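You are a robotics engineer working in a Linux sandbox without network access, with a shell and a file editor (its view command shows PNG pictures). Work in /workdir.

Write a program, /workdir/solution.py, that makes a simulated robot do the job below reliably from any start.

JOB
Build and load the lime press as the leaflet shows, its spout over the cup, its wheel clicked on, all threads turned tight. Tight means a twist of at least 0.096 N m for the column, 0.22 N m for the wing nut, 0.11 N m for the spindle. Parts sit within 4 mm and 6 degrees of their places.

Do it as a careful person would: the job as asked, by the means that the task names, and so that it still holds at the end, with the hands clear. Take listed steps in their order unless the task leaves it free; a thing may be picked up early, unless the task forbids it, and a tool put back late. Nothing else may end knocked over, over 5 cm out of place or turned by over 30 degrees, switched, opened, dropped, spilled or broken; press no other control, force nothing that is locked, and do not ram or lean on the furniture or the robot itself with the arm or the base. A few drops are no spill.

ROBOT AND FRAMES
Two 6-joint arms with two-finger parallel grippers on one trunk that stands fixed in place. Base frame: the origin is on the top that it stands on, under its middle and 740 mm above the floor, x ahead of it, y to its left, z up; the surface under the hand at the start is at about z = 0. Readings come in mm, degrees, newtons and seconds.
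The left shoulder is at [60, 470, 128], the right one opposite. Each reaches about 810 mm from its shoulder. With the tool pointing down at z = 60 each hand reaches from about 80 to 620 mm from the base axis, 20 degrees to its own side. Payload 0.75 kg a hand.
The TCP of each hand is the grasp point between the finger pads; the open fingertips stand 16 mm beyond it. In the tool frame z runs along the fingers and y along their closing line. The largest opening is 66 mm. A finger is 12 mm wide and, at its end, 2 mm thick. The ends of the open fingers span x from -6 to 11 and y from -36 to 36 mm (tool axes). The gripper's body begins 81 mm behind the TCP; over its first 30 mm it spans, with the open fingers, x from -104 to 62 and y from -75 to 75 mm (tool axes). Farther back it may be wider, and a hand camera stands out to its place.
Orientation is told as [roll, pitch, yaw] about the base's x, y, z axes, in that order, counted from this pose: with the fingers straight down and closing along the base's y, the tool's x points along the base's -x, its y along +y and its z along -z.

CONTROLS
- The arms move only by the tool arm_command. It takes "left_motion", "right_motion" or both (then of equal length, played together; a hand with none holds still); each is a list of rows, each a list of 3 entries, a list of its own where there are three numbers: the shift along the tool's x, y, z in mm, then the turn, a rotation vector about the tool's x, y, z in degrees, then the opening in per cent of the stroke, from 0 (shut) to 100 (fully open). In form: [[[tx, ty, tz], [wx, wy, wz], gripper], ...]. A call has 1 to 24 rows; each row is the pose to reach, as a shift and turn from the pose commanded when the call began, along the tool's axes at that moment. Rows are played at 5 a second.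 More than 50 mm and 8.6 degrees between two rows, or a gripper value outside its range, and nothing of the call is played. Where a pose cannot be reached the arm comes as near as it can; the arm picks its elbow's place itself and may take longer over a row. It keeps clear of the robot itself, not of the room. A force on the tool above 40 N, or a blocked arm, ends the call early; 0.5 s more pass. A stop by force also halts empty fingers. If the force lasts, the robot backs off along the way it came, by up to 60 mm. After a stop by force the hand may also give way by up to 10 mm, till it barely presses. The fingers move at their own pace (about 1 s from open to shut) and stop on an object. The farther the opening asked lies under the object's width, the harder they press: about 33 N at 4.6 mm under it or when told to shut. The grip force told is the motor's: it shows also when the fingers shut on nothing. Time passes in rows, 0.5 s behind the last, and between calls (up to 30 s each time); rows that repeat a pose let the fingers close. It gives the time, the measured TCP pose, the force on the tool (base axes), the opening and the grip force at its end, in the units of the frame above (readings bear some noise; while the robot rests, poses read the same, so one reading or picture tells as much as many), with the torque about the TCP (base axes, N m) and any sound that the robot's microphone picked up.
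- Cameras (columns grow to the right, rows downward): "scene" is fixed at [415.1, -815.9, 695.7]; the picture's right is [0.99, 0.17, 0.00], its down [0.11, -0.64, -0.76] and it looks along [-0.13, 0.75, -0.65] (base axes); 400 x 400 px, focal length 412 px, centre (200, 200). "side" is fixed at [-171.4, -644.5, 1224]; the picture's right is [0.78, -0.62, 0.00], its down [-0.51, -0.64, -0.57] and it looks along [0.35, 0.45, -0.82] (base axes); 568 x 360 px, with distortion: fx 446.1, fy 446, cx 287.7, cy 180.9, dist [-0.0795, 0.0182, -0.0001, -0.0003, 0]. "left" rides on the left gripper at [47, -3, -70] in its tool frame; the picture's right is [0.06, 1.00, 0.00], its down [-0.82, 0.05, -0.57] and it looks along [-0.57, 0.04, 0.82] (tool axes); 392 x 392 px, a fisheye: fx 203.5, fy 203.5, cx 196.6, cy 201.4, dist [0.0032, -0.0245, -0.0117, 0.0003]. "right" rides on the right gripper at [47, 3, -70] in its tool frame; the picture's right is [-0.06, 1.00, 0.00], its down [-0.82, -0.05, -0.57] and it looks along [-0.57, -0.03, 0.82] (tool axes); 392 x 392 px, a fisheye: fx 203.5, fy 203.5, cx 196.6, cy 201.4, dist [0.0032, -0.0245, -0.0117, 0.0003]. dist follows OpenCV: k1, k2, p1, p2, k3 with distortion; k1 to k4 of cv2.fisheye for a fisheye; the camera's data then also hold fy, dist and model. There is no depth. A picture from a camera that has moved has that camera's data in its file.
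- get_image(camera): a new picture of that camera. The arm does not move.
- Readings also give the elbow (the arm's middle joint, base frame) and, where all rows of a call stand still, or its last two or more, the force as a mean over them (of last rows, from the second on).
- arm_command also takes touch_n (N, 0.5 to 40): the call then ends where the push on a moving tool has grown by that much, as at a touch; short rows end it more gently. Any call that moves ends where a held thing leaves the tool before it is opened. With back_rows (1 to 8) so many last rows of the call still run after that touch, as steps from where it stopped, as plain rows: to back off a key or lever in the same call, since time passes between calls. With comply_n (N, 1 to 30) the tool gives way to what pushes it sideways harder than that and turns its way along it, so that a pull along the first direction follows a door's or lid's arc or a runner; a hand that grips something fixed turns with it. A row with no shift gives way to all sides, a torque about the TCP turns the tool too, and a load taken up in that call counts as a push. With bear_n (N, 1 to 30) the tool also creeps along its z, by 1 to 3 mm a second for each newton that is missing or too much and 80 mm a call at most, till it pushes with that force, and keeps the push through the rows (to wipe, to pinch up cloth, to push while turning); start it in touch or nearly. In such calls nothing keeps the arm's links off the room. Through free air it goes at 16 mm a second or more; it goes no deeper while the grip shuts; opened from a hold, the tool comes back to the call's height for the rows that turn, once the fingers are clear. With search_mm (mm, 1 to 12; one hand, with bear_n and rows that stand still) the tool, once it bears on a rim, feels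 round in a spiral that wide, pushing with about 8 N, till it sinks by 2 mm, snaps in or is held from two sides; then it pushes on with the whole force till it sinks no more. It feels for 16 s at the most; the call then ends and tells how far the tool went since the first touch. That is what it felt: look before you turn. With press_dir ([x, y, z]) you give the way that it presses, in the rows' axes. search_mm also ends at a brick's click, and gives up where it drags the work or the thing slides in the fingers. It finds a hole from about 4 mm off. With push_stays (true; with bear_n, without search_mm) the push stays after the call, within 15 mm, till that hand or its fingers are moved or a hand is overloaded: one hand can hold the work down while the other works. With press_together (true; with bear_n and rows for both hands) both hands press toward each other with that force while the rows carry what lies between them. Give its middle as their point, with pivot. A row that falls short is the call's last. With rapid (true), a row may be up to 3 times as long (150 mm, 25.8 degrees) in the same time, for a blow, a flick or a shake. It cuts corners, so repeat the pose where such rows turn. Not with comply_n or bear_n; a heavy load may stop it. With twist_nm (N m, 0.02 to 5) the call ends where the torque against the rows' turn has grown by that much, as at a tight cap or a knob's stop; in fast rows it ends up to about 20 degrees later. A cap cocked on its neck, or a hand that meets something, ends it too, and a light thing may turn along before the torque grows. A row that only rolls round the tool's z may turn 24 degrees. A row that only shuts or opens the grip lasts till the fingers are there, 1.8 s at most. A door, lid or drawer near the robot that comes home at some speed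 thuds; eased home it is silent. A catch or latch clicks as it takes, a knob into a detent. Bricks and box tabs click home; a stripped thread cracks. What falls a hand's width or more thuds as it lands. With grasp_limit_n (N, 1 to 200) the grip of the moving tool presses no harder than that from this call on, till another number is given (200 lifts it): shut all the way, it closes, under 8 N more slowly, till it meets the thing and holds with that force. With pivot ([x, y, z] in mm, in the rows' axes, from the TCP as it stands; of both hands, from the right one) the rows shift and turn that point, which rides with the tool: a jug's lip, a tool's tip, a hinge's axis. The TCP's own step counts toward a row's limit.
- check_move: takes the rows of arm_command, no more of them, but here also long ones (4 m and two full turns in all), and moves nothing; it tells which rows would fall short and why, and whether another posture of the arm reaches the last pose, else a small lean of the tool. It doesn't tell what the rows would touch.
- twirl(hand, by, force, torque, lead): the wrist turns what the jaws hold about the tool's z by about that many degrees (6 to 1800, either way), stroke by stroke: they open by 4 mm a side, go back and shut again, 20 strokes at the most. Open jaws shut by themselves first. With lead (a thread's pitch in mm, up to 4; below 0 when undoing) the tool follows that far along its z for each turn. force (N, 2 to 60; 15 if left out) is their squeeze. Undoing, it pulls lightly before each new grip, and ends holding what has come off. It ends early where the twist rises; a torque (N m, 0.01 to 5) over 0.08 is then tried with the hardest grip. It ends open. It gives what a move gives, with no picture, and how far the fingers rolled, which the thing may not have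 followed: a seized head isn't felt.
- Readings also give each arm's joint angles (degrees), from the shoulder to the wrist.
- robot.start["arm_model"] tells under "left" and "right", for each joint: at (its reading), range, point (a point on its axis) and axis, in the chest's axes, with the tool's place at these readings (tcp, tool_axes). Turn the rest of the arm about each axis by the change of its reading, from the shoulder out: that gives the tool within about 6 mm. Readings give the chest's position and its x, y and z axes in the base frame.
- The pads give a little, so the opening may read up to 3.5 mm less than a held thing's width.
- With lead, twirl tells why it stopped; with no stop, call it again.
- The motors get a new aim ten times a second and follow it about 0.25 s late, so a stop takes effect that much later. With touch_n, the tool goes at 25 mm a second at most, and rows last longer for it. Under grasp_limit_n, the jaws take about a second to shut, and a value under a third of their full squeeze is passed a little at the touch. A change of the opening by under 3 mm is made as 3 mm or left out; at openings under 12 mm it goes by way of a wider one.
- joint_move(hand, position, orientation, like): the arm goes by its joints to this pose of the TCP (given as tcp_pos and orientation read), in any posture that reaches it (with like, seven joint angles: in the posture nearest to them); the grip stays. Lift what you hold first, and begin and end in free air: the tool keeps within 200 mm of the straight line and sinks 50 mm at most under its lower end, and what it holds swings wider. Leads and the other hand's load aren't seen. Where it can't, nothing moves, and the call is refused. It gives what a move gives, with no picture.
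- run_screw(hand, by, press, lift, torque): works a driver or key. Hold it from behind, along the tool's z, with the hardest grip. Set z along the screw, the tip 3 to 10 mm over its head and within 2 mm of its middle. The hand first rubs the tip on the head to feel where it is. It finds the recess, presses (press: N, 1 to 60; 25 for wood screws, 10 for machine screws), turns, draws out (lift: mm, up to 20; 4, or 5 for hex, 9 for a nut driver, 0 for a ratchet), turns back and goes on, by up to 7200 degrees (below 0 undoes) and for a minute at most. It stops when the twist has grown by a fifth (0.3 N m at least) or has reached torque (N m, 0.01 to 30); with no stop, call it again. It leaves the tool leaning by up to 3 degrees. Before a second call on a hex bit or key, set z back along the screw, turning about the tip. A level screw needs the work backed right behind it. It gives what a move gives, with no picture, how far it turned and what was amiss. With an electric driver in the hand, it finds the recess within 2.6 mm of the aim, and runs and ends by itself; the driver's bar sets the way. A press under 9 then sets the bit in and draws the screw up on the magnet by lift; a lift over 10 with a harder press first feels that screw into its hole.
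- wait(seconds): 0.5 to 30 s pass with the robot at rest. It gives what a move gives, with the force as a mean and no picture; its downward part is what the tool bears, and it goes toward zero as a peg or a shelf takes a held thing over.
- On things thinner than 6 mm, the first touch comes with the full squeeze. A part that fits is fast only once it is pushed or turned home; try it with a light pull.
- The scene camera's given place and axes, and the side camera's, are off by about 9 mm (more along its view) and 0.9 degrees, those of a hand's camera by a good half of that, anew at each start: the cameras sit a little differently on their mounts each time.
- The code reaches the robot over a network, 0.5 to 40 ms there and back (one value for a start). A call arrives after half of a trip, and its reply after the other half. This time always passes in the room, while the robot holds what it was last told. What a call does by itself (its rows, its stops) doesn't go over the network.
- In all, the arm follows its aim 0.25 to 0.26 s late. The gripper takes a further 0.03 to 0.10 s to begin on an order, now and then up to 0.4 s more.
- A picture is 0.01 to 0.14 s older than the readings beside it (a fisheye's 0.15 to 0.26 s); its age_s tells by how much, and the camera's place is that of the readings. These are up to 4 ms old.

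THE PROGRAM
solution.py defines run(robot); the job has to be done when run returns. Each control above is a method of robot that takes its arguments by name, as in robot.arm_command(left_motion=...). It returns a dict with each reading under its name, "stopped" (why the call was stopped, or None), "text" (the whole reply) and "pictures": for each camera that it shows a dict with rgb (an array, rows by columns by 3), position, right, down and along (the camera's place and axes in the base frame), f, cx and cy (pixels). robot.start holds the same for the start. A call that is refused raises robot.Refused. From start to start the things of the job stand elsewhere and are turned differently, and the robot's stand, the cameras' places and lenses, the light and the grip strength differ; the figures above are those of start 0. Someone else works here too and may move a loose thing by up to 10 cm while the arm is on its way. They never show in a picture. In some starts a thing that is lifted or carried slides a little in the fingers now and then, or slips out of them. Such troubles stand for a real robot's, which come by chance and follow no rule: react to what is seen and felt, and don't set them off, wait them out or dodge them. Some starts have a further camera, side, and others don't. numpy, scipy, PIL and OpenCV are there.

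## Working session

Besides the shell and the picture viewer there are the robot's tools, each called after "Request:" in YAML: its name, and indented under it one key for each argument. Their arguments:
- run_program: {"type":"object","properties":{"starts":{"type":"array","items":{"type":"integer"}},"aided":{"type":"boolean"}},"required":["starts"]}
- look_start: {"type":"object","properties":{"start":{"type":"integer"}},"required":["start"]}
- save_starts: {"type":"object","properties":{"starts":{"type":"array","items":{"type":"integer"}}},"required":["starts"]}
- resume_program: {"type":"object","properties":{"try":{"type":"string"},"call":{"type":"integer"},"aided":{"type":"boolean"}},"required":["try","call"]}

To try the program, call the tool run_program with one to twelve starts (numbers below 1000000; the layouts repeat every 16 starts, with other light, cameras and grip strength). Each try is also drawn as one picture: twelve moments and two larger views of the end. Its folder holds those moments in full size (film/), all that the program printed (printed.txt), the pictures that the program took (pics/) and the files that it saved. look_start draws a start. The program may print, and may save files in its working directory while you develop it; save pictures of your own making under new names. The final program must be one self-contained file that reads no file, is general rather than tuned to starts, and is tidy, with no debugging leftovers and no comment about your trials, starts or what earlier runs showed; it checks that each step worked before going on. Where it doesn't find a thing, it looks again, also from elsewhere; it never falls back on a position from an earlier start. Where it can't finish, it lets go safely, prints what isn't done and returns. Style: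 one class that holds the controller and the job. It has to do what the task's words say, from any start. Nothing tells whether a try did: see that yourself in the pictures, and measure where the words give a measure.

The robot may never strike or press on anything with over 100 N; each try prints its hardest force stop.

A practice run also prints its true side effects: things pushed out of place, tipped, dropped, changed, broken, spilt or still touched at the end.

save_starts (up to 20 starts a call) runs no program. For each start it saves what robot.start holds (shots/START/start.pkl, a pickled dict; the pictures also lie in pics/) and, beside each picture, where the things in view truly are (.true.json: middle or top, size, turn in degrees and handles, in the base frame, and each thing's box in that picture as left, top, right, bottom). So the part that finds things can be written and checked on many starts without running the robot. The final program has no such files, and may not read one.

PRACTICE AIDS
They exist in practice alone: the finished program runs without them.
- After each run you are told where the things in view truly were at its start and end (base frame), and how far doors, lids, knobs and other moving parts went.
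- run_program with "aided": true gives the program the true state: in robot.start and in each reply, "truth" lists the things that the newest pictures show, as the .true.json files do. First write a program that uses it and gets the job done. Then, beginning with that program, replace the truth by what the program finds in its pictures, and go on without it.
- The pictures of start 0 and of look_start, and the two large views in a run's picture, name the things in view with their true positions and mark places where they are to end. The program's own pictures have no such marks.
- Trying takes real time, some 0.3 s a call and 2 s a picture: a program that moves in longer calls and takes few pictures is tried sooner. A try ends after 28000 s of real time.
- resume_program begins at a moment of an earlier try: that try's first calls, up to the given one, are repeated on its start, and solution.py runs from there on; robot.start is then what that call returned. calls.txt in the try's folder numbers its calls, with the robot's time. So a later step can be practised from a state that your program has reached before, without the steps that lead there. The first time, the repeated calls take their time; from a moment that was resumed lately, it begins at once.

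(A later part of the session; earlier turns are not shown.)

```bash
cd /workdir && cat src/m_motion.py src/q_set.py
```

```text
class Trouble(Exception):
    """A step has not come out as it should."""


class Missing(Trouble):
    """A part is nowhere to be seen."""


ARM_DOUBT = np.array([1.2, 0.7, 0.7, 2, 2, 2, 4, 4, 5, 0.5, 0.5, 0.5])
POSTURE_DOUBT = 0.1
STOCK = ("crossbar", "column", "column", "cup", "lime", "lime", "plunger", "wheel", "disc", "pan", "basket", "nut", "nut",
         "washer", "washer", "spindle")


class LimePress:
    def __init__(self, robot):
        self.robot = robot
        self.reply = robot.start
        self.arms = {}
        for index, hand in enumerate(HANDS):
            picture = robot.start["pictures"][hand]
            left, _, right = np.linalg.svd(np.array([picture[key] for key in ("right", "down", "along")]).T)
            self.arms[hand] = Data(
                name=hand, side=1 - 2 * index, errors=slice(12 * index, 12 * index + 12),
                shoulder=np.round(robot.start["chest position"]) + robot.start["arm_model"][hand]["point"][1],
                lens=Data(f=picture["f"], centre=np.array([picture["cx"], picture["cy"]]), dist=picture["dist"]),
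                mount=inverse(self.read_pose(hand)) @ pose(picture["position"], left @ right),
                play=np.zeros(6), white=None, local=np.zeros(6), opening=OPEN, load=None, hold=None, grip=None)
        self.errors = np.zeros(27)
        self.doubt = np.diag(np.r_[ARM_DOUBT, ARM_DOUBT, 15, 15, 4] ** 2)
        self.base_guess = self.busy = None
        self.drift = np.eye(4)
        self.clicked = self.started = False
        self.boards, self.parts = {}, []

    # ------------------------------------------------------------ where the arms are

    def read_pose(self, hand):
        roll, pitch, yaw = self.reply[hand + "_orientation"]
        return pose(self.reply[hand + "_tcp_pos"], turn(Z * yaw) @ turn(Y * pitch) @ turn(X * roll) @ DOWN)

    def read_joints(self, arm):
        return joints_for(arm.shoulder, self.read_pose(arm.name))

    def offsets(self, arm):
        return self.errors[arm.errors][:6] + arm.local

    def joints(self, arm):
        return self.read_joints(arm) + self.offsets(arm)

    def tool(self, arm):
        return forward(arm.shoulder, self.joints(arm))

    def width(self, arm):
        return self.reply[arm.name + "_grip_width"]

    def base(self, errors=None):
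        x, y, yaw = (self.errors if errors is None else errors)[24:]
        return nudged(self.base_guess, np.array([x, y, 0, 0, 0, yaw]))

    def press(self):
        """The frame of the base, drifted to where the last look at the crossbar has shown it."""
        return self.drift @ self.base()

    def pressed(self, arm):
        """Whether the force on the tool is more than the joints' friction feigns."""
        return norm(self.reply[arm.name + "_ft_force"]) > 14

    # ------------------------------------------------------------ moving

    def send(self, arm, rows, **options):
        rows = [[row[:3, 3].tolist(), turn_vector(row[:3, :3]).tolist(), arm.opening / OPEN * 100] for row in rows]
        self.reply = self.robot.arm_command(**{arm.name + "_motion": rows}, **options)
        self.clicked |= any(sound in str(self.reply.get("heard")) for sound in ("snap", "click"))
        if arm.load and (self.width(arm) < arm.grip.width - 4.5 or "left the tool" in str(self.reply["stopped"])):
            self.lose(arm)
        return not self.reply["stopped"] and "out of reach" not in self.reply["text"]

    def lose(self, arm):
        """Notes that the load has fallen: back to where it came from, onto its seat or somewhere under the hand."""
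        part, middle = arm.load, place(self.tool(arm) @ arm.hold, arm.load.shape.middle)
        back = (place(part.source, part.shape.middle) - middle) * [1, 1, 0]
        part.hints = [frame for frame, near in ((self.goal(part), 60), (part.source, 150)) if norm((frame[:3, 3] - middle)[:2]) < near]
        part.frame, part.fallen = pose([*middle[:2], 5] + back * min(1.0, 70 / (norm(back) + 1))), True
        arm.load = arm.hold = None
        arm.play = -sag(arm.shoulder, self.read_joints(arm))
        raise Trouble(f"the {part.kind} has slipped out of the fingers")

    def run_joints(self, arm, track, contact=False, **options):
        """Follows joint angles, leading each joint by its sag and by the play that friction causes."""
        last, play = self.read_joints(arm), arm.play
        aims = [forward(arm.shoulder, last + sag(arm.shoulder, last) + play)]
        limit = 3 if options.get("rapid") else 1
        for q in np.array(track) - self.offsets(arm):
            play = play + (np.sign(q - last) * JOINT_PLAY - play) * ramp(np.abs(q - last), 0.015, 0.045)
            last, aim = q, q + sag(arm.shoulder, q) + play
            before = aims[-1]
            step = difference(forward(arm.shoulder, aim), before)
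            count = int(max(norm(step[:3]) / 49, norm(step[3:]) / 8.4) / limit) + 1
            aims += [nudged(before, step * (index + 1) / count) for index in range(count)]
        for first in range(0, len(aims) - 1, 24):
            arrived = self.send(arm, [inverse(aims[first]) @ row for row in aims[first + 1:first + 25]], **options)
            if not arrived:
                break
        now = self.read_joints(arm)
        lead = aim - now - sag(arm.shoulder, now)
        if not arrived:
            arm.play = -sag(arm.shoulder, now) if self.reply["stopped"] else np.zeros(6)
        else:
            arm.play = lead if contact or self.pressed(arm) else np.clip(lead, -1.15 * JOINT_PLAY, 1.15 * JOINT_PLAY)
        return arrived

    def paced(self, arm, joints_at, pace, ease=True):
        """Rows along a way, none longer than pace, the last ones shorter."""
        samples = [forward(arm.shoulder, joints_at(part)) for part in np.linspace(0, 1, 9)]
        steps = np.array([difference(b, a) for a, b in zip(samples, samples[1:])])
        count = 8 * max(np.linalg.norm(steps[:, :3], axis=1).max() / pace,
                        np.linalg.norm(steps[:, 3:], axis=1).max() / min(15.0, pace / 3))
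        parts = list(np.linspace(0, 1, int(count) + 2)[1:])
        if ease:
            parts[-1:] = [1 - 0.4 / len(parts), 1 - 0.12 / len(parts), 1]
        return [joints_at(part) for part in parts]

    def slide(self, arm, goal, pace=20.0, **options):
        """Moves the tool on a straight line."""
        start = self.tool(arm)
        step = difference(goal, start)
        track = self.paced(arm, lambda part: joints_for(arm.shoulder, nudged(start, step * part)), pace)
        return self.run_joints(arm, track, **options)

    def send_in_place(self, arm, rows, **options):
        """Sends rows that are to leave the hand where it is, and notes how far its joints creep meanwhile."""
        before = self.read_joints(arm)
        self.send(arm, rows, **options)
        now = self.read_joints(arm)
        arm.play = -sag(arm.shoulder, now) if self.reply["stopped"] else arm.play - np.r_[(now - before)[:5], 0]

    def relax(self, arm):
        """Takes back the lead that friction has left in the command, so that the joints do not creep on."""
        q = self.read_joints(arm)
        led, resting = (forward(arm.shoulder, q + sag(arm.shoulder, q) + play) for play in (arm.play, RESTING_PLAY))
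        arm.play = RESTING_PLAY
        self.send_in_place(arm, [inverse(led) @ resting])

    def grip(self, arm, width, **options):
        arm.opening = float(np.clip(width, 0, OPEN))
        self.send_in_place(arm, [np.eye(4)], **options)

    # ------------------------------------------------------------ finding a way

    def furniture(self):
        """The mast, the boards and the base with the leaflet behind it, each as (frame, solids), its flat plate first."""
        found = [(np.eye(4), MAST)] + [(board.frame, board.shape.solids) for board in self.boards.values()]
        return found + ([] if self.base_guess is None else [(self.base(), BASE.solids + LEAFLET.solids)])

    def placed(self, without=()):
        return [(part.frame, part.shape.solids) for part in self.parts
                if part.frame is not None and not any(part is other for other in without)]

    def obstacles(self, without=()):
        return self.furniture() + self.placed(without)

    def clearance(self, arm, q, obstacles, carried):
        """The room around the hand, the forearm and the carried points (tool axes) at these joint angles."""
        elbow, wrist, _, tool = arm_frames(arm.shoulder, q)
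        points = place(tool, np.vstack([HAND_POINTS, carried]))
        forearm = np.linspace(wrist, elbow, 20) - Z * 32
        beside, above = np.linalg.norm(points[:, :2] - arm.shoulder[:2], axis=1) - 100, points[:, 2] - 80
        own = min(np.hypot(beside.clip(0), above.clip(0)).min() - 5, distance_to_link(points, arm.shoulder, elbow) - 35)
        return min(distance_to(obstacles, np.vstack([points, forearm])), points[:, 2].min(), own)

    def allowed(self, arm, tool):
        """Asks the robot whether it lets the arm come so near to its own body."""
        if norm((tool[:3, 3] - arm.shoulder)[:2]) > 330:
            return True
        q = joints_for(arm.shoulder, tool) - self.offsets(arm)
        row = inverse(self.read_pose(arm.name)) @ forward(arm.shoulder, q + sag(arm.shoulder, q))
        rows = [[row[:3, 3].tolist(), turn_vector(row[:3, :3]).tolist(), 100]]
        return "no clear posture" not in self.robot.check_move(**{arm.name + "_motion": rows})["text"]

    def carried_points(self, arm):
        points = finger_points(self.width(arm))
        return np.vstack([points, place(arm.hold, surface_points(arm.load.shape.solids))]) if arm.load else points

    def raised(self, arm, frame, height, pull):
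        """Joint angles for a pose lifted to a height and pulled towards the shoulder, as far as the reach demands."""
        inward = unit((arm.shoulder - frame[:3, 3]) * [1, 1, 0])
        pull = min(pull, max(0.0, norm((arm.shoulder - frame[:3, 3])[:2]) - 280))
        frame = moved(frame, Z * max(0.0, height - frame[2, 3]) + inward * pull)
        for _ in range(20):
            if norm(frame[:3, 3] - HAND_LENGTH * frame[:3, 2] - arm.shoulder) < 597:
                break
            frame = moved(frame, inward * 8)
        return np.clip(joints_for(arm.shoulder, frame), *JOINT_LIMITS)

    def span(self, arm, a, b):
        """The length of the way between two postures."""
        return max(norm(forward(arm.shoulder, a)[:3, 3] - forward(arm.shoulder, b)[:3, 3]), 2.5 * np.abs(a - b).max())

    def find_route(self, arm, goal):
        """The postures along the shortest arch that leaves room all round; if none does, the best one is bent until it does."""
        obstacles, carried = self.obstacles([arm.load]), self.carried_points(arm)
        ends = [self.joints(arm), joints_for(arm.shoulder, goal)]
        frames = [forward(arm.shoulder, q) for q in ends]
        wanted = [min(30.0, self.clearance(arm, q, obstacles, carried)) - 1.5 for q in ends]

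        def spans(route):
            return [self.span(arm, a, b) for a, b in zip(route, route[1:])]

        def cost_of(route, bound):
            total = cost = sum(spans(route))
            for a, b, span, gone in zip(route, route[1:], spans(route), np.cumsum([0] + spans(route))):
                count = int(span / 14) + 1
                for part in (np.arange(count) + 0.5) / count:
                    if cost >= bound:
                        return cost
                    at = gone + part * span
                    need = min(30.0, wanted[0] + 0.15 * at, wanted[1] + 0.15 * (total - at))
                    room = self.clearance(arm, a + part * (b - a), obstacles, carried)
                    cost += 0.5 * max(0.0, need - room) ** 2 + 3000 * (room < min(4.0, need))
            return cost

        arches = [[ends[0], *(self.raised(arm, frame, height, pull) for frame in frames), ends[1]] for pull in (0, 70, 160)
                  for height in min(frame[2, 3] for frame in frames) + np.array([20, 50, 90, 130, 180, 240])]
        routes, best, least = sorted([ends] + arches, key=lambda route: sum(spans(route))), None, np.inf
        chance = np.random.default_rng(int(self.reply["time"]))
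        for index in range(300):
            if index < len(routes):
                route = routes[index]
            elif least > sum(spans(best)) + 400:
                bends = best[1:-1] or ends
                route = [ends[0], *(np.clip(q + chance.normal(0, chance.choice([0, 3, 8]), 6), *JOINT_LIMITS) for q in bends), ends[1]]
            else:
                break
            cost = cost_of(route, least)
            if cost < least:
                best, least = route, cost
        if least > 3000:
            raise Trouble(f"the {arm.name} arm finds no free way")
        return best

    def travel(self, arm, goal, pace=48.0):
        """Takes the hand to a pose, round all that is in the way."""
        if self.busy not in (None, arm):
            self.park(self.busy)
        self.busy, arm.local = arm, np.zeros(6)
        route, track = self.find_route(arm, goal), []
        for a, b in zip(route, route[1:]):
            if b is route[-1] or self.span(arm, a, b) > 1:
                track += self.paced(arm, lambda part: a + part * (b - a), pace, ease=b is route[-1])
        if not self.run_joints(arm, track, rapid=True) and norm(self.tool(arm)[:3, 3] - goal[:3, 3]) > 12:
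            raise Trouble(f"the {arm.name} arm has been stopped on its way")

    def facing(self, arm, azimuth, radius, height, lean=0.0, roll=0.0):
        """A pose given from the arm's shoulder, with the azimuth counted towards the other arm."""
        yaw = -arm.side * azimuth
        position = arm.shoulder * [1, 1, 0] + turn(Z * yaw) @ [radius, 0, height]
        return pose(position, tool_axes(yaw + roll, lean))

    def park(self, arm):
        self.travel(arm, self.facing(arm, 10, 270, 230))
        self.busy = None

    # ------------------------------------------------------------ looking at the press

    def in_view(self, without=()):
        """The parts as they may hide others from a camera, those in the hands included."""
        for arm in self.arms.values():
            if arm.load:
                arm.load.frame = self.tool(arm) @ arm.hold
        return self.placed(without)

    def sight_base(self, view):
        """Takes up where the base stands now; tells whether that is near where it was, or None if it is hidden."""
        self.doubt[24:, 24:] += np.diag([0.8, 0.8, 0.3]) ** 2
        DEBUG and setattr(self, "was", self.base())
        seen = self.learn_from_base(view, (8, 5, 3, 2.5), self.in_view())
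        view.arm.local = view.local
        DEBUG and (seen is False or norm(difference(self.base(), self.was)) > 1) and print("  base", seen, difference(self.base(), self.was)[[0, 1, 5]])
        return seen

    def sight_crossbar(self, views):
        """Takes up where the views show the top of the press; tells whether they do."""
        bar = next(part for part in self.parts if part.kind == "crossbar")
< truncated lines 287-291 >
...(1.5, 1.5, 0.8, 0.2, 0.2, 1), (3, 2.5, 2), hiding=hiding)
                for guess in best_shifts(form, [expected], views, (7.5, 7.5, 0), hiding)]
        best = max(fits, key=lambda result: result.support - 0.015 * norm((result.frame - expected)[:3, 3]))
        DEBUG and (best.support < 0.42 or norm((best.frame - expected)[:2, 3]) > 2.5) and print("  bar %.2f" % best.support, best.count, difference(best.frame, expected)[[0, 1, 2, 5]])
        if best.support < 0.33:
            return False
        self.drift = best.frame @ inverse(expected)
        self.follow_base()
        return True

    def sight_site(self, arm, site):
        """Takes a look at a site; tells whether the base, and whether the top of the press, may be trusted."""
        view = self.look(arm)
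        seen = self.sight_base(view)
        if arm.load:
            self.check_hold(arm, view)
        return seen is not False, not site.high or self.sight_crossbar([view])

    def face(self, arm, site, pose_of):
        """Takes the hand to a pose over a site and makes sure that the site is where it is thought to be."""
        self.travel(arm, pose_of(), pace=36)
        if not all(self.sight_site(arm, site)):
            self.find_base_again(arm)
            self.travel(arm, pose_of(), pace=36)
            if not self.sight_site(arm, site)[1]:
                raise Trouble("the crossbar is not where it should be")

    # ------------------------------------------------------------ setting parts in their places

    def offset(self, part):
        """How far a seated part lies off the middle of its site, in the base's axes."""
        return np.zeros(3) if part is None or part.seat is None else (part.seat - part.site.at)[:3, 3] * [1, 1, 0]

    def goal(self, part):
        """Where a part is to rest: halfway between its site and the middle of the part that it lies in."""
        return self.press() @ moved(part.site.at, self.offset(part.site.on) / 2)

    def seat(self, part, frame):
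        part.frame, part.seat, part.fallen = frame, inverse(self.press()) @ frame, False

    def turns_of(self, part):
        period = 15 if part.kind == "nut" else part.shape.period or 15
        return [pose(rotation=turn(Z * yaw)) for yaw in range(0, 360, period)]

    def height(self, arm, goal):
        """How far the load is above a goal."""
        return place(self.tool(arm) @ arm.hold, arm.grip.point * [1, 1, 0])[2] - goal[2, 3]

    def hold_at(self, arm, goal, height, shift=np.zeros(3)):
        return moved(goal, shift + Z * height) @ inverse(arm.hold)

    def hover(self, arm):
        """Brings the load over its site and takes a look at both; gives its goal, turned as the hand likes it."""
        part, site = arm.load, arm.load.site
        for _ in range(3):
            uprights, before, spins = self.uprights(part), arm.hold, self.turns_of(part)
            strains = [self.end_strain(arm, self.hold_at(arm, self.goal(part) @ spin, site.release), arm.grip,
                                       site.entry + 12 - site.release, uprights, slack=4) for spin in spins]
            if min(strains) == np.inf:
                raise Trouble(f"the {part.kind} lies badly in the fingers")
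            spin = spins[np.argmin(strains)]
            self.face(arm, site, lambda: self.hold_at(arm, self.goal(part) @ spin, site.entry + 12))
            if norm(difference(arm.hold, before)[3:]) < 6:
                break
        return self.goal(part) @ spin

    def press_to(self, arm, goal, height):
        """Lowers the load towards a height; gives the height that it gets to."""
        start = self.height(arm, goal)
        heights = list(np.linspace(start, height, int(abs(start - height) / 3) + 2)[1:]) + [height]
        self.run_joints(arm, [joints_for(arm.shoulder, self.hold_at(arm, goal, h)) for h in heights], contact=True)
        return self.height(arm, goal)

    def poke(self, arm, goal):
        """Lowers the load onto its seat from just above; gives the height at which it comes to rest."""
        site = arm.load.site
        self.slide(arm, self.hold_at(arm, goal, site.entry + 7), 5)
        self.settle(arm, self.hold_at(arm, goal, site.entry + 3), max(0.6, site.step / 2.5))
        error = (self.tool(arm) @ arm.hold)[:3, 3] - goal[:3, 3]
        if norm(error[:2]) > 5:
            raise Trouble(f"the {arm.load.kind} cannot be brought over its place")
        reached = self.press_to(arm, goal, max(site.entry - 6.5, -2.5))
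        if site.entry - SURELY_IN < reached < site.entry + 3 and (self.reply[arm.name + "_ft_force"][2] < 6 or site.push > 9):
            reached = self.press_to(arm, goal, max(site.entry - site.push, -site.push / 2))
        DEBUG and print("  poke", (goal - self.goal(arm.load))[:3, 3], "at", error, "reached %.1f" % (reached - site.entry), self.reply[arm.name + "_ft_force"])
        return reached

    def feed(self, arm, goal):
        """Pokes the load at its seat until it sinks past the entry; gives the goal as it has been felt.

        Where it does not go in at once, the height of the rim tells how far off the camera has been along its line
        of sight, and the load is tried in widening rings round the place that follows from that.
        """
        site, tool = arm.load.site, self.tool(arm)
        sight = unit(goal[:3, 3] + Z * site.entry - place(tool, arm.mount[:3, 3]))
        rim = self.poke(arm, goal) if site.sink > 3 else -np.inf
        if -np.inf < rim < site.entry - SURELY_IN:
            return goal
        if rim < site.entry - 2:
            rim = self.poke(arm, moved(goal, unit(tool[:3, 1] * [1, 1, 0]) * (4.5 if site.sink > 3 else 6)))
        error = np.clip(rim - site.entry, -4, 6)
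        goal = moved(goal, Z * error + (error - 0.4) * np.array([*sight[:2], 0]) * sight[2] / max(sight[2] ** 2, 0.5))
        rings = [ring * site.step * turn(Z * (at + 30 * ring)) @ X for ring in (1, 2) for at in range(0, 360, 60 // ring)]
        for shift in [np.zeros(3)] + rings[:18 if arm.load.attempt else 6]:
            sunk = self.poke(arm, moved(goal, shift)) < site.entry - site.sink
            if arm.load.kind in SWIVELS:
                self.check_swivel(arm)
            if sunk:
                return moved(goal, shift)
        self.slide(arm, self.hold_at(arm, goal, site.entry + 12), 5)
        raise Trouble(f"the {arm.load.kind} does not go into its place")

    def check_swivel(self, arm):
        """Makes sure that poking has not swivelled the load between the pads."""
        before = arm.hold
        self.check_hold(arm, self.look(arm))
        change = difference(arm.hold, before)
        if norm(change[:3]) > 7 or norm(change[3:]) > 14:
            raise Trouble(f"the {arm.load.kind} has swivelled in the fingers")
        arm.hold = before

    def lower(self, arm, goal):
        """Lowers the load from over its seat and lets go of it."""
        part, site = arm.load, arm.load.site
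        if site.release >= site.entry:
            self.settle(arm, self.hold_at(arm, goal, site.entry + 3))
            self.settle(arm, self.hold_at(arm, goal, site.release))
        else:
            felt = self.feed(arm, goal)
            if self.height(arm, felt) > site.release + 1 and site.sink > 3:
                self.press_to(arm, felt, site.release)
        self.let_go(arm, min(arm.grip.opening, arm.grip.width + dict(disc=3.5, lime=4.5).get(part.kind, 9)))
        self.seat(part, moved(goal, Z * site.release * (part.kind in THREADS)))
        part.released = True
        self.grip(arm, OPEN)

    def set_in(self, part):
        """Takes up a part, unless a hand holds it already, and sets it on its site."""
        arm = self.holder(part) or self.pick(part)
        self.lower(arm, self.hover(arm))

    def holder(self, part):
        return next((arm for arm in self.arms.values() if arm.load is part), None)

    def two_views(self, part):
        """Two views of a part in the press, by the hand that is there unless the other one can see much more of it."""
        def cost(arm):
            return min((cost for cost, _ in self.vantages(arm, part, views)), default=np.inf) + 70 * (arm is not self.busy)

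        views = [self.look(self.busy)] if self.busy else []
        views = [view for view in views if self.share_hidden(part, view.camera[:3, 3]) < 0.8]
        while len(views) < 2:
            arm = self.busy if self.busy and cost(self.busy) < 150 else min(self.arms.values(), key=cost)
            views.append(self.look_at(arm, part, views))
        return views

    def inspect(self, part, views):
        """Tells whether the views show a part on its seat; if they do not, it counts as loose again."""
        form, site = part.shape, part.site
        for view in views:
            self.sight_base(view)
        views = [self.aligned(view) for view in views]
        if site.high:
            self.sight_crossbar(views)
        goal, hiding = self.goal(part), self.in_view([part])
        rise = np.clip(part.frame[2, 3] - goal[2, 3], 0, site.release) * (part.kind in THREADS)
        guess = pose(goal[:3, 3] + Z * rise, turn(Z * heading(part.frame[:3, 0])))
        seated = refit(form, spun(form, guess), views, (site.slack[0] + 2, site.slack[0] + 2, 1), 0.4, hiding)
        if form.period == 360:
            seated = fit_spout(form, seated.frame, views, hiding)
        loose = refit(form, [pose(guess[:3, 3], seated.frame[:3, :3])], views, (7.5, 7.5, 12), 4, hiding)
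        found = loose if 0.85 * loose.support > seated.support else seated
        offset = (inverse(self.press()) @ found.frame - site.at)[:3, 3] * [1, 1, 0]
        above, yaw = (found.frame - guess)[2, 3], heading(found.frame[:3, 0]) - heading(goal[:3, 0])
        errors = [max(norm(offset), norm(offset - self.offset(site.on))), above, -above, angle(found.frame[:3, 2], Z),
                  abs(wrap(yaw)) * (form.period == 360)]
        DEBUG and print("  inspect", part.kind, "%.2f %.2f" % (seated.support, loose.support), offset[:2], np.array(errors))
        if found.support < 0.25 or (errors > site.slack * (1 + 0.18 * part.attempt)).any():
            part.frame, part.seat, part.fallen = found.frame, None, True
            return False
        offset *= min(1.0, site.play / (norm(offset) + 1e-6))
        self.seat(part, self.press() @ moved(site.at, offset + Z * rise) @ pose(rotation=turn(Z * yaw * (part.kind != "crossbar"))))
        return True

    def turns_up(self, part):
        """Tells whether a part that has given trouble rests on its seat after all; if it is far off, checks that seat."""
        if not part.fallen or self.holder(part):
            return False
        self.find_base_again(self.busy or self.nearest_arm(self.goal(part)[:3, 3]))
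        views = self.locate(part)
        if norm((part.frame - self.goal(part))[:2, 3]) < 12:
            return self.inspect(part, views)
        if part.site.on and part.released:
            self.stack(part.site.on)
        part.released = False
        return False

    def stack(self, part):
        """Sets a part in its place and sees that it sits there."""
        if not self.turns_up(part):
            if part.seat is None:
                self.set_in(part)
            if not self.inspect(part, self.two_views(part)):
                raise Trouble(f"the {part.kind} does not sit in its place")

    def aim(self, pan):
        """Sees that the spout points at the middle of the cup, and swings it there if it does not."""
        for count in range(3):
            views = self.two_views(Data(kind="spout", shape=SPOUT, frame=pan.frame @ SPOUT_AT))
            for view in views:
                self.sight_base(view)
            found = fit_spout(pan.shape, pan.frame, [self.aligned(view) for view in views], self.in_view([pan]), 39)
            if found.support < 0.22:
                raise Trouble("the spout is not to be seen")
            self.seat(pan, pose(pan.frame[:3, 3], turn(Z * heading(found.frame[:3, 0]))))
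            DEBUG and print("  spout %.2f %.1f" % (found.support, wrap(heading(pan.seat[:3, 0]) - 180)), near_truth(self, pan))
            if angle(pan.seat[:3, 0], pan.site.at[:3, 0]) < 2.5 + 0.5 * (count + pan.attempt):
                return
            self.swing(pan)
        raise Trouble("the spout is not over the cup")

    def swing(self, pan):
        """Turns the pan on its seat with the spout between the fingers."""
        def aimed():
            return pose(pan.frame[:3, 3], self.goal(pan)[:3, :3])

        obstacles, back = self.uprights(pan) + [(pan.frame, pan.shape.solids[:2])], pose(-Z * 35)
        options = [(grip.cost + sum(self.strain(arm, frame @ tool, (grip.opening, grip.width), obstacles)
                                    for frame in (pan.frame, aimed()) for tool in (grip.tool, grip.tool @ back)), arm, grip)
                   for arm in self.arms.values() for grip in GRIPS["spout"]]
        cost, arm, grip = min(options, key=lambda option: option[0])
        DEBUG and print("  swing", arm.name, grip.lean, "cost %.0f" % cost)
        if cost == np.inf:
            raise Trouble("no hand can reach the spout")
        self.face(arm, pan.site, lambda: pan.frame @ grip.tool @ back)
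        arm.opening = grip.opening
        self.slide(arm, pan.frame @ grip.tool @ pose(-Z * 12), 6)
        self.settle(arm, pan.frame @ grip.tool, 1.2)
        self.grip(arm, grip.width + 4.5, grasp_limit_n=grip.squeeze)
        self.settle(arm, aimed() @ grip.tool, 0.6, 2)
        self.grip(arm, grip.width)
        self.let_go(arm, grip.opening, 35)
        self.seat(pan, aimed())
        self.grip(arm, OPEN)

    def load(self, lime):
        """Lets a slice down into the basket and sees that it lies in the middle."""
        basket = lime.site.on
        if basket.seat is None:
            self.stack(basket)
        self.stack(lime)
        for _ in range(2 * (lime.attempt < 3)):
            if max(norm(self.offset(lime)), norm(self.offset(lime) - self.offset(basket))) > 2.7:
                self.centre(lime, basket)
                self.stack(basket)
                self.stack(lime)

    def centre(self, lime, basket):
        """Lifts the basket off the disc and pushes a slice to the middle with its wall."""
        plan = self.plan(basket, arms=[self.busy])
        if plan:
            arm = self.grasp(basket, plan, self.two_views(basket))
            goal, lift = pose(self.goal(basket)[:3, 3], turn(Z * heading(basket.frame[:3, 0]))), basket.site.entry + 4
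            self.slide(arm, moved(self.tool(arm), Z * lift), 4)
            self.sight_site(arm, basket.site)
            goal[:3, 3] = self.goal(basket)[:3, 3]
            push = unit((goal - lime.frame)[:3, 3] * [1, 1, 0]) * LIME_ROOM
            self.settle(arm, self.hold_at(arm, goal, lift, 0.5 * push), 1.0, 2)
            self.settle(arm, self.hold_at(arm, goal, lift, push), 0.7, 1)
            DEBUG and print("  centre", push, (self.tool(arm) @ arm.hold - goal)[:3, 3])
            self.lower(arm, goal)
```

```bash
cd /workdir && cat src/p_hand.py
```

```text
    # ------------------------------------------------------------ taking and carrying

    def room_at(self, arm, goal, obstacles, carried):
        """The room round the hand at a pose, or less than none where the arm cannot take that pose."""
        if reach_to_spare(arm.shoulder, goal) < 2:
            return -1.0
        return self.clearance(arm, joints_for(arm.shoulder, goal), obstacles, carried)

    def share_hidden(self, part, eye):
        marks = place(part.frame, surface_points(part.shape.solids)[::3])
        return 1 - clear_sight(marks, eye, self.obstacles([part])).mean()

    def vantages(self, arm, part, earlier, farther=0):
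        """The best (cost, pose) for a close view of a part from a new direction; a third view is taken from above."""
        target, above = place(part.frame, part.shape.middle), len(earlier) > 1
        azimuth, now = heading(target - arm.shoulder), self.joints(arm)
        obstacles, fingers = self.obstacles(), self.carried_points(arm)
        options = []
        for roll, lean, distance in itertools.product(range(-90, 91, 15), (-15, 0, 15, 30, 45), (0, 35, 80, 150)):
            goal = self.viewpoint(target, azimuth + roll, lean, 135 + part.shape.height / 2 + farther + distance)
            eye = place(goal, arm.mount[:3, 3])
            alike = sum(max(0.0, 50 - angle(eye - target, view.camera[:3, 3] - target)) for view in earlier)
            effort = 0.1 * np.abs(joints_for(arm.shoulder, goal) - now).max()
            slant = 3 * angle(eye - target, Z) if above else 0.3 * abs(lean - 15)
            options.append((0.3 * distance + slant + 0.05 * abs(roll) + alike + effort, eye, goal))
        ranked = []
        for cost, eye, goal in sorted(options, key=lambda option: option[0]):
            if len(ranked) > 2 and cost > ranked[2][0]:
                break
            if self.room_at(arm, goal, obstacles, fingers) > 18:
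                share = self.share_hidden(part, eye)
                ranked.append((cost + 100 * share + 200 * ramp(share, 0.65, 0.95), goal))
                ranked.sort(key=lambda option: option[0])
        return ranked[:3]

    def look_at(self, arm, part, earlier, farther=0):
        for _, goal in self.vantages(arm, part, earlier, farther):
            with contextlib.suppress(Trouble):
                self.travel(arm, goal)
                return self.look(arm)
        raise Trouble(f"the {arm.name} hand gets no view of the {part.kind}")

    def close_views(self, part, arm=None, farther=0):
        """Views of the place where a part is thought to be; none if the hand cannot get there."""
        arm, views = arm or self.nearest_arm(part.frame[:3, 3]), []
        with contextlib.suppress(Trouble):
            for _ in range(3 if part.kind == "pan" and not farther else 2):
                views.append(self.look_at(arm, part, views, farther))
        for board in self.boards.values():
            if views and norm((board.frame - views[0].camera)[:2, 3]) < 260:
                self.refit_board(board, views)
        return views

    def leads(self, part):
        """Places at which a part may be, from ever wider looks."""
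        if part.frame is not None:
            last = place(part.frame, part.shape.middle)
            yield from [part.frame] if part.hints is None else part.hints
            part.frame, part.fallen = pose([*last[:2], 5]), True
            yield from self.spot(part, self.close_views(part, farther=120))[:3]
        for shift in (0, 32, -30, 10):
            part.frame = None
            yield from self.spot(part, self.look_round(shift))[:4]
            part.fallen = True

    def locate(self, part, arm=None):
        """Measures a loose part in two close views; where it is not there, looks for it nearby, then all over."""
        part.misses = []
        for part.frame in self.leads(part):
            for _ in range(2):
                views = self.close_views(part, arm)
                if views and self.measure(part, views):
                    part.misses, part.hints = [], None
                    return views
                part.misses.append(place(part.frame, part.shape.middle))
                arm = None
                if not self.glimpse(part, views):
                    break
        part.frame = None
        raise Missing(f"the {part.kind} is not to be found")

    def glimpse(self, part, views):
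        """Tells whether views that were meant for one place show the part at another, and notes that one."""
        for part.frame in self.spot(part, views)[:2]:
            if self.measure(part, views):
                return True
        return False

    def nearest_arm(self, point):
        return min(self.arms.values(), key=lambda arm: norm(arm.shoulder - point))

    def measure(self, part, views):
        """Takes the pose of a part from close views, if they show it near where it is thought to be."""
        form, hiding, middle = part.shape, self.obstacles([part]), place(part.frame, part.shape.middle)
        floor, leaning = self.floor_under(middle), part.kind == "column" and part.frame[2, 2] < 0.98
        result = Data(support=-1.0) if leaning else rest_near(form, part.frame, views, self.floors(), hiding)
        if form.tips and (part.fallen or part.kind == "nut") and middle[2] < floor + 45:
            result = max(result, rest_anyhow(form, np.r_[middle[:2], floor], views, self.floors(), hiding), key=evidence)
        if leaning or (form.lies and not form.period and part.fallen and result.support < 0.45):
            result = max(result, rest_freely(form, middle, views, hiding), key=lambda each: each.support)
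        if part.kind == "wheel":
            result.frame = socket_down(form, result.frame, views)
        colour = colour_match(form, result.frame, views)
        DEBUG and print("  measure", part.kind, place(result.frame, part.shape.middle), result.frame[:3, 2].round(2).tolist(), "support %.2f colour %.2f" % (result.support, colour))
        twins = [other.frame for other in self.parts if other.kind == part.kind and other is not part and other.frame is not None]
        at_home = part.site is not None and norm((result.frame - self.goal(part))[:3, 3]) < 10 + part.site.release
        needed = dict(basket=0, nut=0.5).get(part.kind, 0.3) * (0.3 if at_home else 1)
        poor = result.count < 40 * (form.height > 30) or result.support < (0.35 if form.gleams else 0.4 if form.faint else 0.42) or colour < needed
        if poor or any(norm(place(twin - result.frame, form.middle)) < 9 for twin in twins):
            return False
        part.frame = result.frame
        return True

    def refit_board(self, board, views):
        """Takes the place of a board from close views that show enough of it; what lies on it goes along."""
        result = fit_board(board.shape, board.frame, views, 66, 21, self.placed() + [(self.base(), BASE.solids)])
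        if result.count < 150 or result.support < 0.48:
            return
        shift, plate = result.frame @ inverse(board.frame), [(board.frame, board.shape.solids[:1])]
        DEBUG and norm((result.frame - board.frame)[:2, 3]) > 12 and print("  board %.2f" % result.support, difference(result.frame, board.frame)[[0, 1, 5]])
        for part in self.parts:
            if part.frame is not None and norm((shift @ part.frame - part.frame)[:2, 3]) > 14:
                if distance_to(plate, np.array([[*place(part.frame, part.shape.middle)[:2], 5]])) < 0:
                    part.frame = shift @ part.frame
        board.frame = result.frame

    def strain(self, arm, tool, widths, uprights, slack=0.0):
        """What speaks against a pose of the hand: little room, little reach or a twisted wrist."""
        spare = reach_to_spare(arm.shoulder, tool)
        if spare + slack < 2:
            return np.inf
        q = joints_for(arm.shoulder, tool)
        fingers = distance_to(uprights, place(tool, np.vstack([finger_points(width) for width in widths])))
        hand = self.clearance(arm, q, uprights + self.floors(), np.zeros((0, 3))) if fingers + slack > 0.8 else -np.inf
        if hand + slack < 5:
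            return np.inf
        return (3 * max(0.0, 6 - fingers) + max(0.0, 20 - hand) + 0.5 * max(0.0, 20 - spare) + 0.04 * abs(q[5])
                + 0.06 * abs(q[3]))

    def floors(self):
        """The table, the boards and the base's plate."""
        return [(np.eye(4), [TABLE])] + [(frame, solids[:1]) for frame, solids in self.furniture()]

    def uprights(self, without):
        """All that stands on the floors, but for one part."""
        return [(frame, solids[1:]) for frame, solids in self.furniture()] + self.placed([without])

    def floor_under(self, point):
        """The height of the floor at a point."""
        return max(height for height in (0, 10, PLATE_TOP) if distance_to(self.floors(), np.array([[*point[:2], height - 1]])) < 0)

    def off_floor(self, tool, grip, floors):
        """The tool pose drawn back just so far that the fingertips clear the floor, or None if that is too far."""
        tips = np.vstack([finger_points(width) for width in (grip.opening, grip.width)])
        for back in np.arange(0, max(3.3 if grip.low else 2.5, 0.7 * grip.depth), 0.8):
            drawn = tool @ pose(-Z * back)
            if distance_to(floors, place(drawn, tips)) > 0.6:
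                return drawn, back
        return None, np.inf

    def plan(self, part, goal=None, arms=None):
        """The best hand and grip to take a part from where it lies to a goal, or else to its site; None if there is none."""
        goals, lift = [goal], 24
        if goal is None:
            goals = [moved(self.goal(part), Z * part.site.release) @ spin for spin in self.turns_of(part)]
            lift = part.site.entry + 12 - part.site.release
        uprights, ends = self.uprights(part), {}

        def onward(arm, grip):
            key = (arm.name, (grip.lean, grip.width, grip.point[2]) if len(goals) > 2 else id(grip.tool))
            if key not in ends:
                ends[key] = min(self.end_strain(arm, goal @ grip.tool, grip, lift, uprights) for goal in goals)
            return ends[key]

        return self.best_grip(part, onward, arms)

    def best_grip(self, part, onward, arms=None):
        """The best hand and grip to take a part up with, given what speaks against each of them afterwards."""
        uprights, plans = self.uprights(part), []
        lowest = place(part.frame, surface_points(part.shape.solids))[:, 2].min()
        sunk = np.clip(lowest - self.floor_under(place(part.frame, part.shape.middle)), -5, 0)
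        floors = [(moved(frame, Z * sunk), solids) for frame, solids in self.floors()]
        ledges = [(frame, solids) for frame, solids in floors if solids[0].high[2] + sunk > lowest + 5]
        for arm in arms or self.arms.values():
            for grip in narrowed(GRIPS[part.kind]) if part.cramped else GRIPS[part.kind]:
                tool = part.frame @ grip.tool
                slope = 0.58 if grip.side else 0.2 if abs(grip.lean) > 45 else 0.42
                if tool[2, 2] > -0.55 or abs(tool[2, 1]) > slope or reach_to_spare(arm.shoulder, tool) < 2:
                    continue
                tool, back = self.off_floor(tool, grip, floors)
                if tool is None or min(reach_to_spare(arm.shoulder, each) for each in self.way_out(tool, grip)) < 0:
                    continue
                cost = self.strain(arm, tool, (grip.opening, grip.width), uprights, slack=1.2 * part.cramped)
                if cost < np.inf:
                    cost += grip.cost + 4 * back * (not grip.low)
                    cost += 250 * max(0.0, abs(tool[2, 1]) - 0.08) * (abs(grip.lean) > 45) + onward(arm, grip)
                    cost += 15 * sum(arm is other and norm(difference(tool, failed)[3:]) < 20 for other, failed in part.failures)
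                    cost += 3 * max(0.0, 4 - distance_to(ledges, place(tool, finger_points(grip.opening))))
                    plans.append(Data(arm=arm, grip=grip, tool=tool, hold=inverse(tool) @ part.frame, cost=cost,
                                      touch=grip.low and back > 0))
        for plan in sorted((plan for plan in plans if plan.cost < np.inf), key=lambda plan: plan.cost)[:30]:
            if all(self.allowed(plan.arm, tool) for tool in (plan.tool, *self.way_out(plan.tool, plan.grip))):
                return plan
        return None

    def way_out(self, tool, grip):
        """The poses in front of a grip and above it."""
        return tool @ pose(-Z * (22 + PAD[2] - place(inverse(grip.tool), grip.point)[2])), moved(tool, Z * 14)

    def end_strain(self, arm, tool, grip, lift, uprights, slack=0.0):
        """What speaks against setting a load down in this pose of the hand, coming from lift above it."""
        spare = min(reach_to_spare(arm.shoulder, each) for each in (moved(tool, Z * lift), tool @ pose(-Z * 20)))
        if spare + slack < 1 or abs(tool[2, 1]) > 0.45 or tool[2, 2] > 0.05 + 0.03 * slack:
            return np.inf
        return self.strain(arm, moved(tool, Z * 2), [grip.width + 4], uprights, slack) + 5 * max(0.0, 1 - spare) + 0.4 * max(0.0, 20 - spare)

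    def settle(self, arm, goal, tolerance=0.8, pace=4.0):
        """Brings the tool to a pose and corrects what the joints' friction leaves over."""
        for _ in range(4):
            self.slide(arm, goal, pace)
            error = difference(self.tool(arm), goal)
            if (norm(error[:2]) < tolerance and abs(error[2]) < 1.8 * tolerance) or self.pressed(arm):
                break

    def pick(self, part):
        """Takes up a part in such a way that it can be set in its place; lays it anew first if that helps."""
        relaid = False
        for _ in range(5):
            views = self.locate(part)
            if self.stand_up(part, views):
                continue
            plan = self.plan(part)
            cost = plan.cost if plan else np.inf
            if cost > 45 and not (relaid and plan) and self.lay_anew(part, views, cost - 12):
                relaid = True
            elif plan:
                return self.lift(self.grasp(part, plan, views))
            elif not self.nudge(part, views[0].arm):
                if part.cramped:
                    break
                part.cramped = True
        raise Trouble(f"no hand can take the {part.kind} to its place")

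    def grasp(self, part, plan, views):
        """Closes in on a part, takes a last look and grips it; gives the arm."""
        arm, grip, planned = plan.arm, plan.grip, part.frame
        DEBUG and print("  plan", part.kind, plan.arm.name, "lean", plan.grip.lean, "w", plan.grip.width, "cost %.0f" % plan.cost)
        if arm is not views[0].arm:
            views = self.locate(part, arm)
            shift = place(part.frame - planned, part.shape.middle)
            if norm(shift) > 15 or angle(part.frame[:3, 2], planned[:3, 2]) > 8:
                raise Trouble(f"the {part.kind} has been moved")
            if not part.shape.period or norm(difference(part.frame, planned)[3:]) > 10:
                part.frame = moved(planned, shift)
        self.travel(arm, self.way_out(part.frame @ inverse(plan.hold), grip)[0])
        views, hiding = views + [self.look(arm)], self.obstacles([part])
        result = fit_part(part.shape, part.frame, views, (2, 2, 2, 1, 1, 2), (4, 2.5, 2), hiding=hiding)
        last = fit_part(part.shape, result.frame, views[-1:], (1, 1, 1, 0.5, 0.5, 1), (2.5, 2), hiding=hiding)
        DEBUG and print("  last look %.2f %.2f" % (result.support, last.support), difference(result.frame, part.frame), difference(last.frame, result.frame))
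        if last.support < (0.15 if part.shape.gleams else 0.25):
            part.failures.append((arm, plan.tool))
            raise Trouble(f"the {part.kind} is not where it was seen")
        part.frame = last.frame
        goal = part.frame @ inverse(plan.hold)
        arm.opening = grip.opening
        for short in (norm(self.tool(arm)[:3, 3] - goal[:3, 3]) - 16, 5):
            self.slide(arm, goal @ pose(-Z * short), 8, touch_n=18)
            if self.pressed(arm) and norm(self.tool(arm)[:3, 3] - goal[:3, 3]) > 9:
                part.failures += [(arm, plan.tool)] * 2
                raise Trouble(f"something is in the way to the {part.kind}")
        self.settle(arm, goal, 1.0)
        if plan.touch:
            self.slide(arm, moved(goal, -Z * 3), 3)
        before = self.tool(arm)
        if (before - goal)[2, 3] < 4:
            self.grip(arm, 0, grasp_limit_n=grip.squeeze)
        DEBUG and print("  grasp", difference(before, goal), "w", self.width(arm), "f", self.reply[arm.name + "_grip_force"], self.reply[arm.name + "_ft_force"])
        if not -4 < self.width(arm) - grip.width < 3:
            self.let_go(arm, grip.opening)
            part.failures.append((arm, plan.tool))
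            raise Trouble(f"the {part.kind} is not in the fingers")
        found = inverse(before) @ part.frame
        arm.load, arm.grip, part.seat, part.source, part.cramped = part, grip, None, part.frame, False
        arm.hold = swung(plan.hold, place(plan.hold, grip.point), Y * difference(found, plan.hold)[4])
        arm.hold = moved(arm.hold, place(found - arm.hold, grip.point) * [1, 0, 1])
        return arm

    def lift(self, arm):
        """Raises the load clear of what lies round it."""
        tool, points, obstacles = self.tool(arm), self.carried_points(arm), self.obstacles([arm.load])
        rise = next((rise for rise in range(14, 80, 6) if distance_to(obstacles, place(tool, points) + Z * rise) > 4), 14)
        self.slide(arm, moved(tool, Z * rise), 10)
        return arm

    def let_go(self, arm, opening, back=25):
        """Opens the fingers and draws them back; where they jam in something, they first close a little."""
        if arm.load:
            arm.load.frame = self.tool(arm) @ arm.hold
        arm.load = arm.hold = None
        self.grip(arm, opening, grasp_limit_n=200)
        if self.width(arm) < opening - 2:
            self.grip(arm, opening)
        if self.width(arm) < opening - 2:
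            DEBUG and print("  jam", self.width(arm), opening)
            self.grip(arm, self.width(arm) - 3)
        self.slide(arm, self.tool(arm) @ pose(-Z * back), 12)

    def put_down(self, arm, frame, on_edge=False):
        """Sets the load down where it can rest, or on an edge from which it tips over."""
        self.travel(arm, self.hold_at(arm, frame, 24), pace=36)
        self.slide(arm, self.hold_at(arm, frame, 6), 6)
        self.settle(arm, self.hold_at(arm, frame, 0.5), 1.2)
        if on_edge:
            self.slide(arm, self.hold_at(arm, frame, -4), 2, contact=True)
        DEBUG and print("  put", difference(self.tool(arm) @ arm.hold, frame), self.reply[arm.name + "_ft_force"], self.width(arm))
        self.let_go(arm, min(arm.grip.opening, arm.grip.width + (8 if arm.grip.side else 10)))
        if abs(self.tool(arm)[2, 1]) > 0.3:
            self.slide(arm, moved(self.tool(arm), Z * 30), 12)
        self.grip(arm, OPEN)

    def open_places(self, part, arm):
        """Points on the table or a board with room all round, those handiest for the arm first."""
        obstacles, places = self.uprights(part) + [(self.base(), BASE.solids)], []
        reach = max(norm(corner - part.shape.middle) for body in part.shape.solids for corner in body.corners)
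        for azimuth, radius in itertools.product(range(-15, 70, 5), range(250, 440, 20)):
            point = self.facing(arm, azimuth, radius, 10)[:3, 3]
            levels = {self.floor_under(each) for each in circle(min(reach, 50) + 12, 0, point[:2], 12)}
            room = distance_to(obstacles, circle(reach, 15, point[:2], 16))
            if len(levels) == 1 and room > 10 and abs(point[1]) < 500 and self.is_free(point + Z * 8, part):
                places.append((room - 0.1 * abs(radius - 340), np.r_[point[:2], levels.pop()]))
        return [point for _, point in sorted(places, key=lambda entry: -entry[0])]

    def lay_anew(self, part, views, limit):
        """Moves a part to a place from which it is easier to take on, if both moves cost no more than the limit."""
        source, arm, options = part.frame, views[0].arm, []
        if part.shape.tips and source[2, 2] < 0.6:
            return False
        for point, swing in itertools.product(self.open_places(part, arm)[:12:4], (0, 45, -45, 90, -90, 180)):
            part.frame = laid(part.shape, source, point, heading(point - arm.shoulder) + swing)
            onward = self.plan(part)
            options.append((onward.cost if onward else np.inf, part.frame))
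        part.frame, plans = source, []
        for cost, goal in sorted(options, key=lambda option: option[0])[:10]:
            plan = cost <= limit and self.plan(part, goal)
            if plan and plan.cost <= limit:
                plans.append((min(cost, 150) + plan.cost, plan, goal))
        if plans:
            _, plan, goal = min(plans, key=lambda entry: entry[0])
            self.put_down(self.lift(self.grasp(part, plan, views)), goal)
        return bool(plans)

    def nudge(self, part, arm):
        """Pushes a part that no grip can get at across its floor with the shut fingers, to where it has more room."""
        body, middle = [(part.frame, part.shape.solids)], place(part.frame, part.shape.middle)
        floor, points, fingers = self.floor_under(middle), place(part.frame, surface_points(part.shape.solids)), finger_points(0)
        obstacles = self.uprights(part) + [(frame, solids) for frame, solids in self.floors() if solids[0].high[2] > floor + 5]
        now, options = distance_to(obstacles, points), []
        for yaw in range(0, 360, 15):
            way = turn(Z * yaw) @ X
            rooms = [distance_to(obstacles, points + way * gone) for gone in (6, 16, 30)]
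            if min(rooms) < min(now - 2.5, 1.0):
                continue
            source, part.frame = part.frame, moved(part.frame, way * 30)
            then, part.frame = self.best_grip(part, lambda *_: 0), source
            if then is None and not part.cramped:
                continue
            for spin, lean in itertools.product((0, 90, 180, 270), (0, 20, -20)):
                axes = tool_axes(yaw + spin, lean)
                start = pose([*middle[:2], floor + 4] - axes @ PAD, axes)
                while distance_to(body, place(start, fingers)) < 4:
                    start = moved(start, -2 * way)
                cost = sum(self.strain(arm, moved(start, shift), [0], obstacles) for shift in (Z * 35, 0, way * 18, way * 36))
                cost += 40 * (self.floor_under(middle + way * 40) != floor) - 3 * min(rooms[-1], 20) + (then.cost if then else 150)
                cost += 30 * sum(norm(difference(start, failed)) < 20 for _, failed in part.failures)
                options.append((cost, start, way))
        for cost, start, way in sorted(options, key=lambda option: option[0])[:5]:
            if cost < np.inf and self.allowed(arm, start):
                DEBUG and print("  nudge", way, start[:3, 3], "cost %.0f" % cost)
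                part.failures.append((arm, start))
                self.grip(arm, 0, grasp_limit_n=200)
                self.travel(arm, moved(start, Z * 35))
                self.slide(arm, moved(start, Z * 4), 6, touch_n=14)
                self.settle(arm, start, 1.5)
                self.slide(arm, moved(start, way * 36), 4, touch_n=14)
                self.slide(arm, moved(self.tool(arm), Z * 35 - way * 6), 10)
                self.grip(arm, OPEN)
                part.frame, part.fallen = moved(part.frame, way * 27), True
                return True
        return False

    def release_pose(self, arm, part, tool, width, places, swings, tilts):
        """The best (cost, pose of the hand) to set a part on one of these places, at one of these (tilt, cost).

        tool is the hand in the part's axes; with no swing it points away from the shoulder.
        """
        form, uprights, options = part.shape, self.uprights(part), []
        for point, swing, (tilt, cost) in itertools.product(places, swings, tilts):
            axes = turn(Z * (heading(point - arm.shoulder) + swing)) @ turn(Y * tilt) @ turn(-Z * heading(tool[:3, 2]))
            goal = on_floor(form, axes, point) @ tool
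            if min(reach_to_spare(arm.shoulder, each) for each in (moved(goal, Z * 24), goal @ pose(-Z * 25))) > 2:
                options.append((self.strain(arm, goal, [width + 8], uprights) + cost, goal))
        best = sorted((option for option in options if option[0] < np.inf), key=lambda option: option[0])[:8]
        return next((option for option in best if self.allowed(arm, option[1])), (np.inf, None))

    def tip(self, arm, frame, rest):
        """Sets the load down in a pose from which it falls to a resting tilt."""
        part, middle = arm.load, place(frame, arm.load.shape.middle)
        over = angle(frame[:3, 2], Z) - rest
        self.put_down(arm, frame, on_edge=abs(over) > 1)
        axes = turn(unit(np.cross(frame[:3, 2], Z)) * over) @ frame[:3, :3]
        part.frame, part.fallen = on_floor(part.shape, axes, np.r_[middle[:2], self.floor_under(middle)]), True

    def stand_up(self, part, views):
        """Takes a toppled part and sets it on its edge, so that it tips upright or, from its head, onto its side."""
        def release(arm, grip):
            key = rest, arm.name, *np.round(grip.tool[2], 2)
            if key not in ends:
                tilts = [(rest + share * margin, 40 * share ** 4) for share in (1, 0.92, 0.84, 0.76, 0.6, 0.3)]
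                swings = (0, 35, -35) if angle(grip.tool[:3, 2], -Z) > rest + 42 else ()
                ends[key] = self.release_pose(arm, part, grip.tool, grip.width, places[arm.name], swings, tilts)
            return ends[key]

        if not part.shape.tips or part.frame[2, 2] > 0.6:
            return False
        places, ends = {arm.name: self.open_places(part, arm)[:50] for arm in self.arms.values()}, {}
        for rest, margin in zip((0, 90), part.shape.tips[:1 + (part.frame[2, 2] < -0.4)]):
            plan = self.best_grip(part, lambda arm, grip: release(arm, grip)[0])
            if plan:
                goal = release(plan.arm, plan.grip)[1] @ inverse(plan.grip.tool)
                DEBUG and print("  stand up at", goal[:3, 3], "tilt %.0f" % angle(goal[:3, 2], Z), "tool", release(plan.arm, plan.grip)[1][2, :3] * 10)
                self.tip(self.lift(self.grasp(part, plan, views)), goal, rest)
                return True
        return False

    def put_back(self, arm):
        """Sets the load on an open place, as upright as the hand can hold it there; a lifted basket goes back to its seat."""
        part, tool = arm.load, None
        part.failures.append((arm, part.source @ inverse(arm.hold)))
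        if part.kind != "basket" or norm((part.source - self.goal(part))[:2, 3]) > 12:
            tilts = [(tilt, 30 * (tilt > 0) + (90 - tilt if part.shape.gleams and tilt else tilt)) for tilt in range(0, 91, 15)]
            tool = self.release_pose(arm, part, inverse(arm.hold), arm.grip.width, self.open_places(part, arm)[:40:4],
                                     range(0, 360, 45), tilts)[1]
        if tool is None:
            return self.put_down(arm, part.source)
        frame = tool @ arm.hold
        DEBUG and print("  put back at", frame[:3, 3], "tilt %.0f" % angle(frame[:3, 2], Z))
        self.tip(arm, frame, part.shape.lies[0] if part.shape.lies and angle(frame[:3, 2], Z) > max(part.shape.tips[:1] or [5]) else 0)

    def check_hold(self, arm, view):
        """Sees how the load lies in the fingers."""
        part, tool = arm.load, self.tool(arm)
        axes = np.kron(np.eye(2), tool[:3, :3])
        lever = np.eye(6)
        lever[:3, 3:] = np.cross(np.eye(3), arm.hold[:3, :3] @ (part.shape.middle - arm.grip.point)).T * np.pi / 180
        doubt = axes @ lever @ np.diag([1.5, 0.5, 2] + ([2, 4, 2] if part.kind == "nut" else [0.7, 2, 0.7])) ** 2 @ lever.T @ axes.T
        doubt[5, 5] += 2.5 ** 2 * (part.shape.period == 360)
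        result = fit_part(part.shape, tool @ arm.hold, [view], doubt, (8, 5, 3, 2))
        if result.support < 0.45:
            slide, swivel = SWIVELS.get(part.kind, (9, 15))
            slips = itertools.product(range(-slide, slide + 1, 3), range(-slide, slide + 4, 3), range(-swivel, swivel + 1, 5))
            guesses = [tool @ moved(swung(arm.hold, place(arm.hold, arm.grip.point), Y * pitch), [x, 0, z]) for x, z, pitch in slips]
            fits = [fit_part(part.shape, guess, [view], doubt, (5, 3, 2)) for guess in best_shifts(part.shape, guesses, [view], (0, 0, 0))]
            result = max([result] + fits, key=lambda each: each.support + 0.06 * (each is result))
        DEBUG and print("  hold %.2f" % result.support, result.count, difference(inverse(tool) @ result.frame, arm.hold))
        if result.support > 0.4:
            arm.hold = inverse(tool) @ result.frame
        elif result.support < 0.33 and part.attempt < 4:
            raise Trouble(f"the {part.kind} does not lie in the fingers as it was taken")
```

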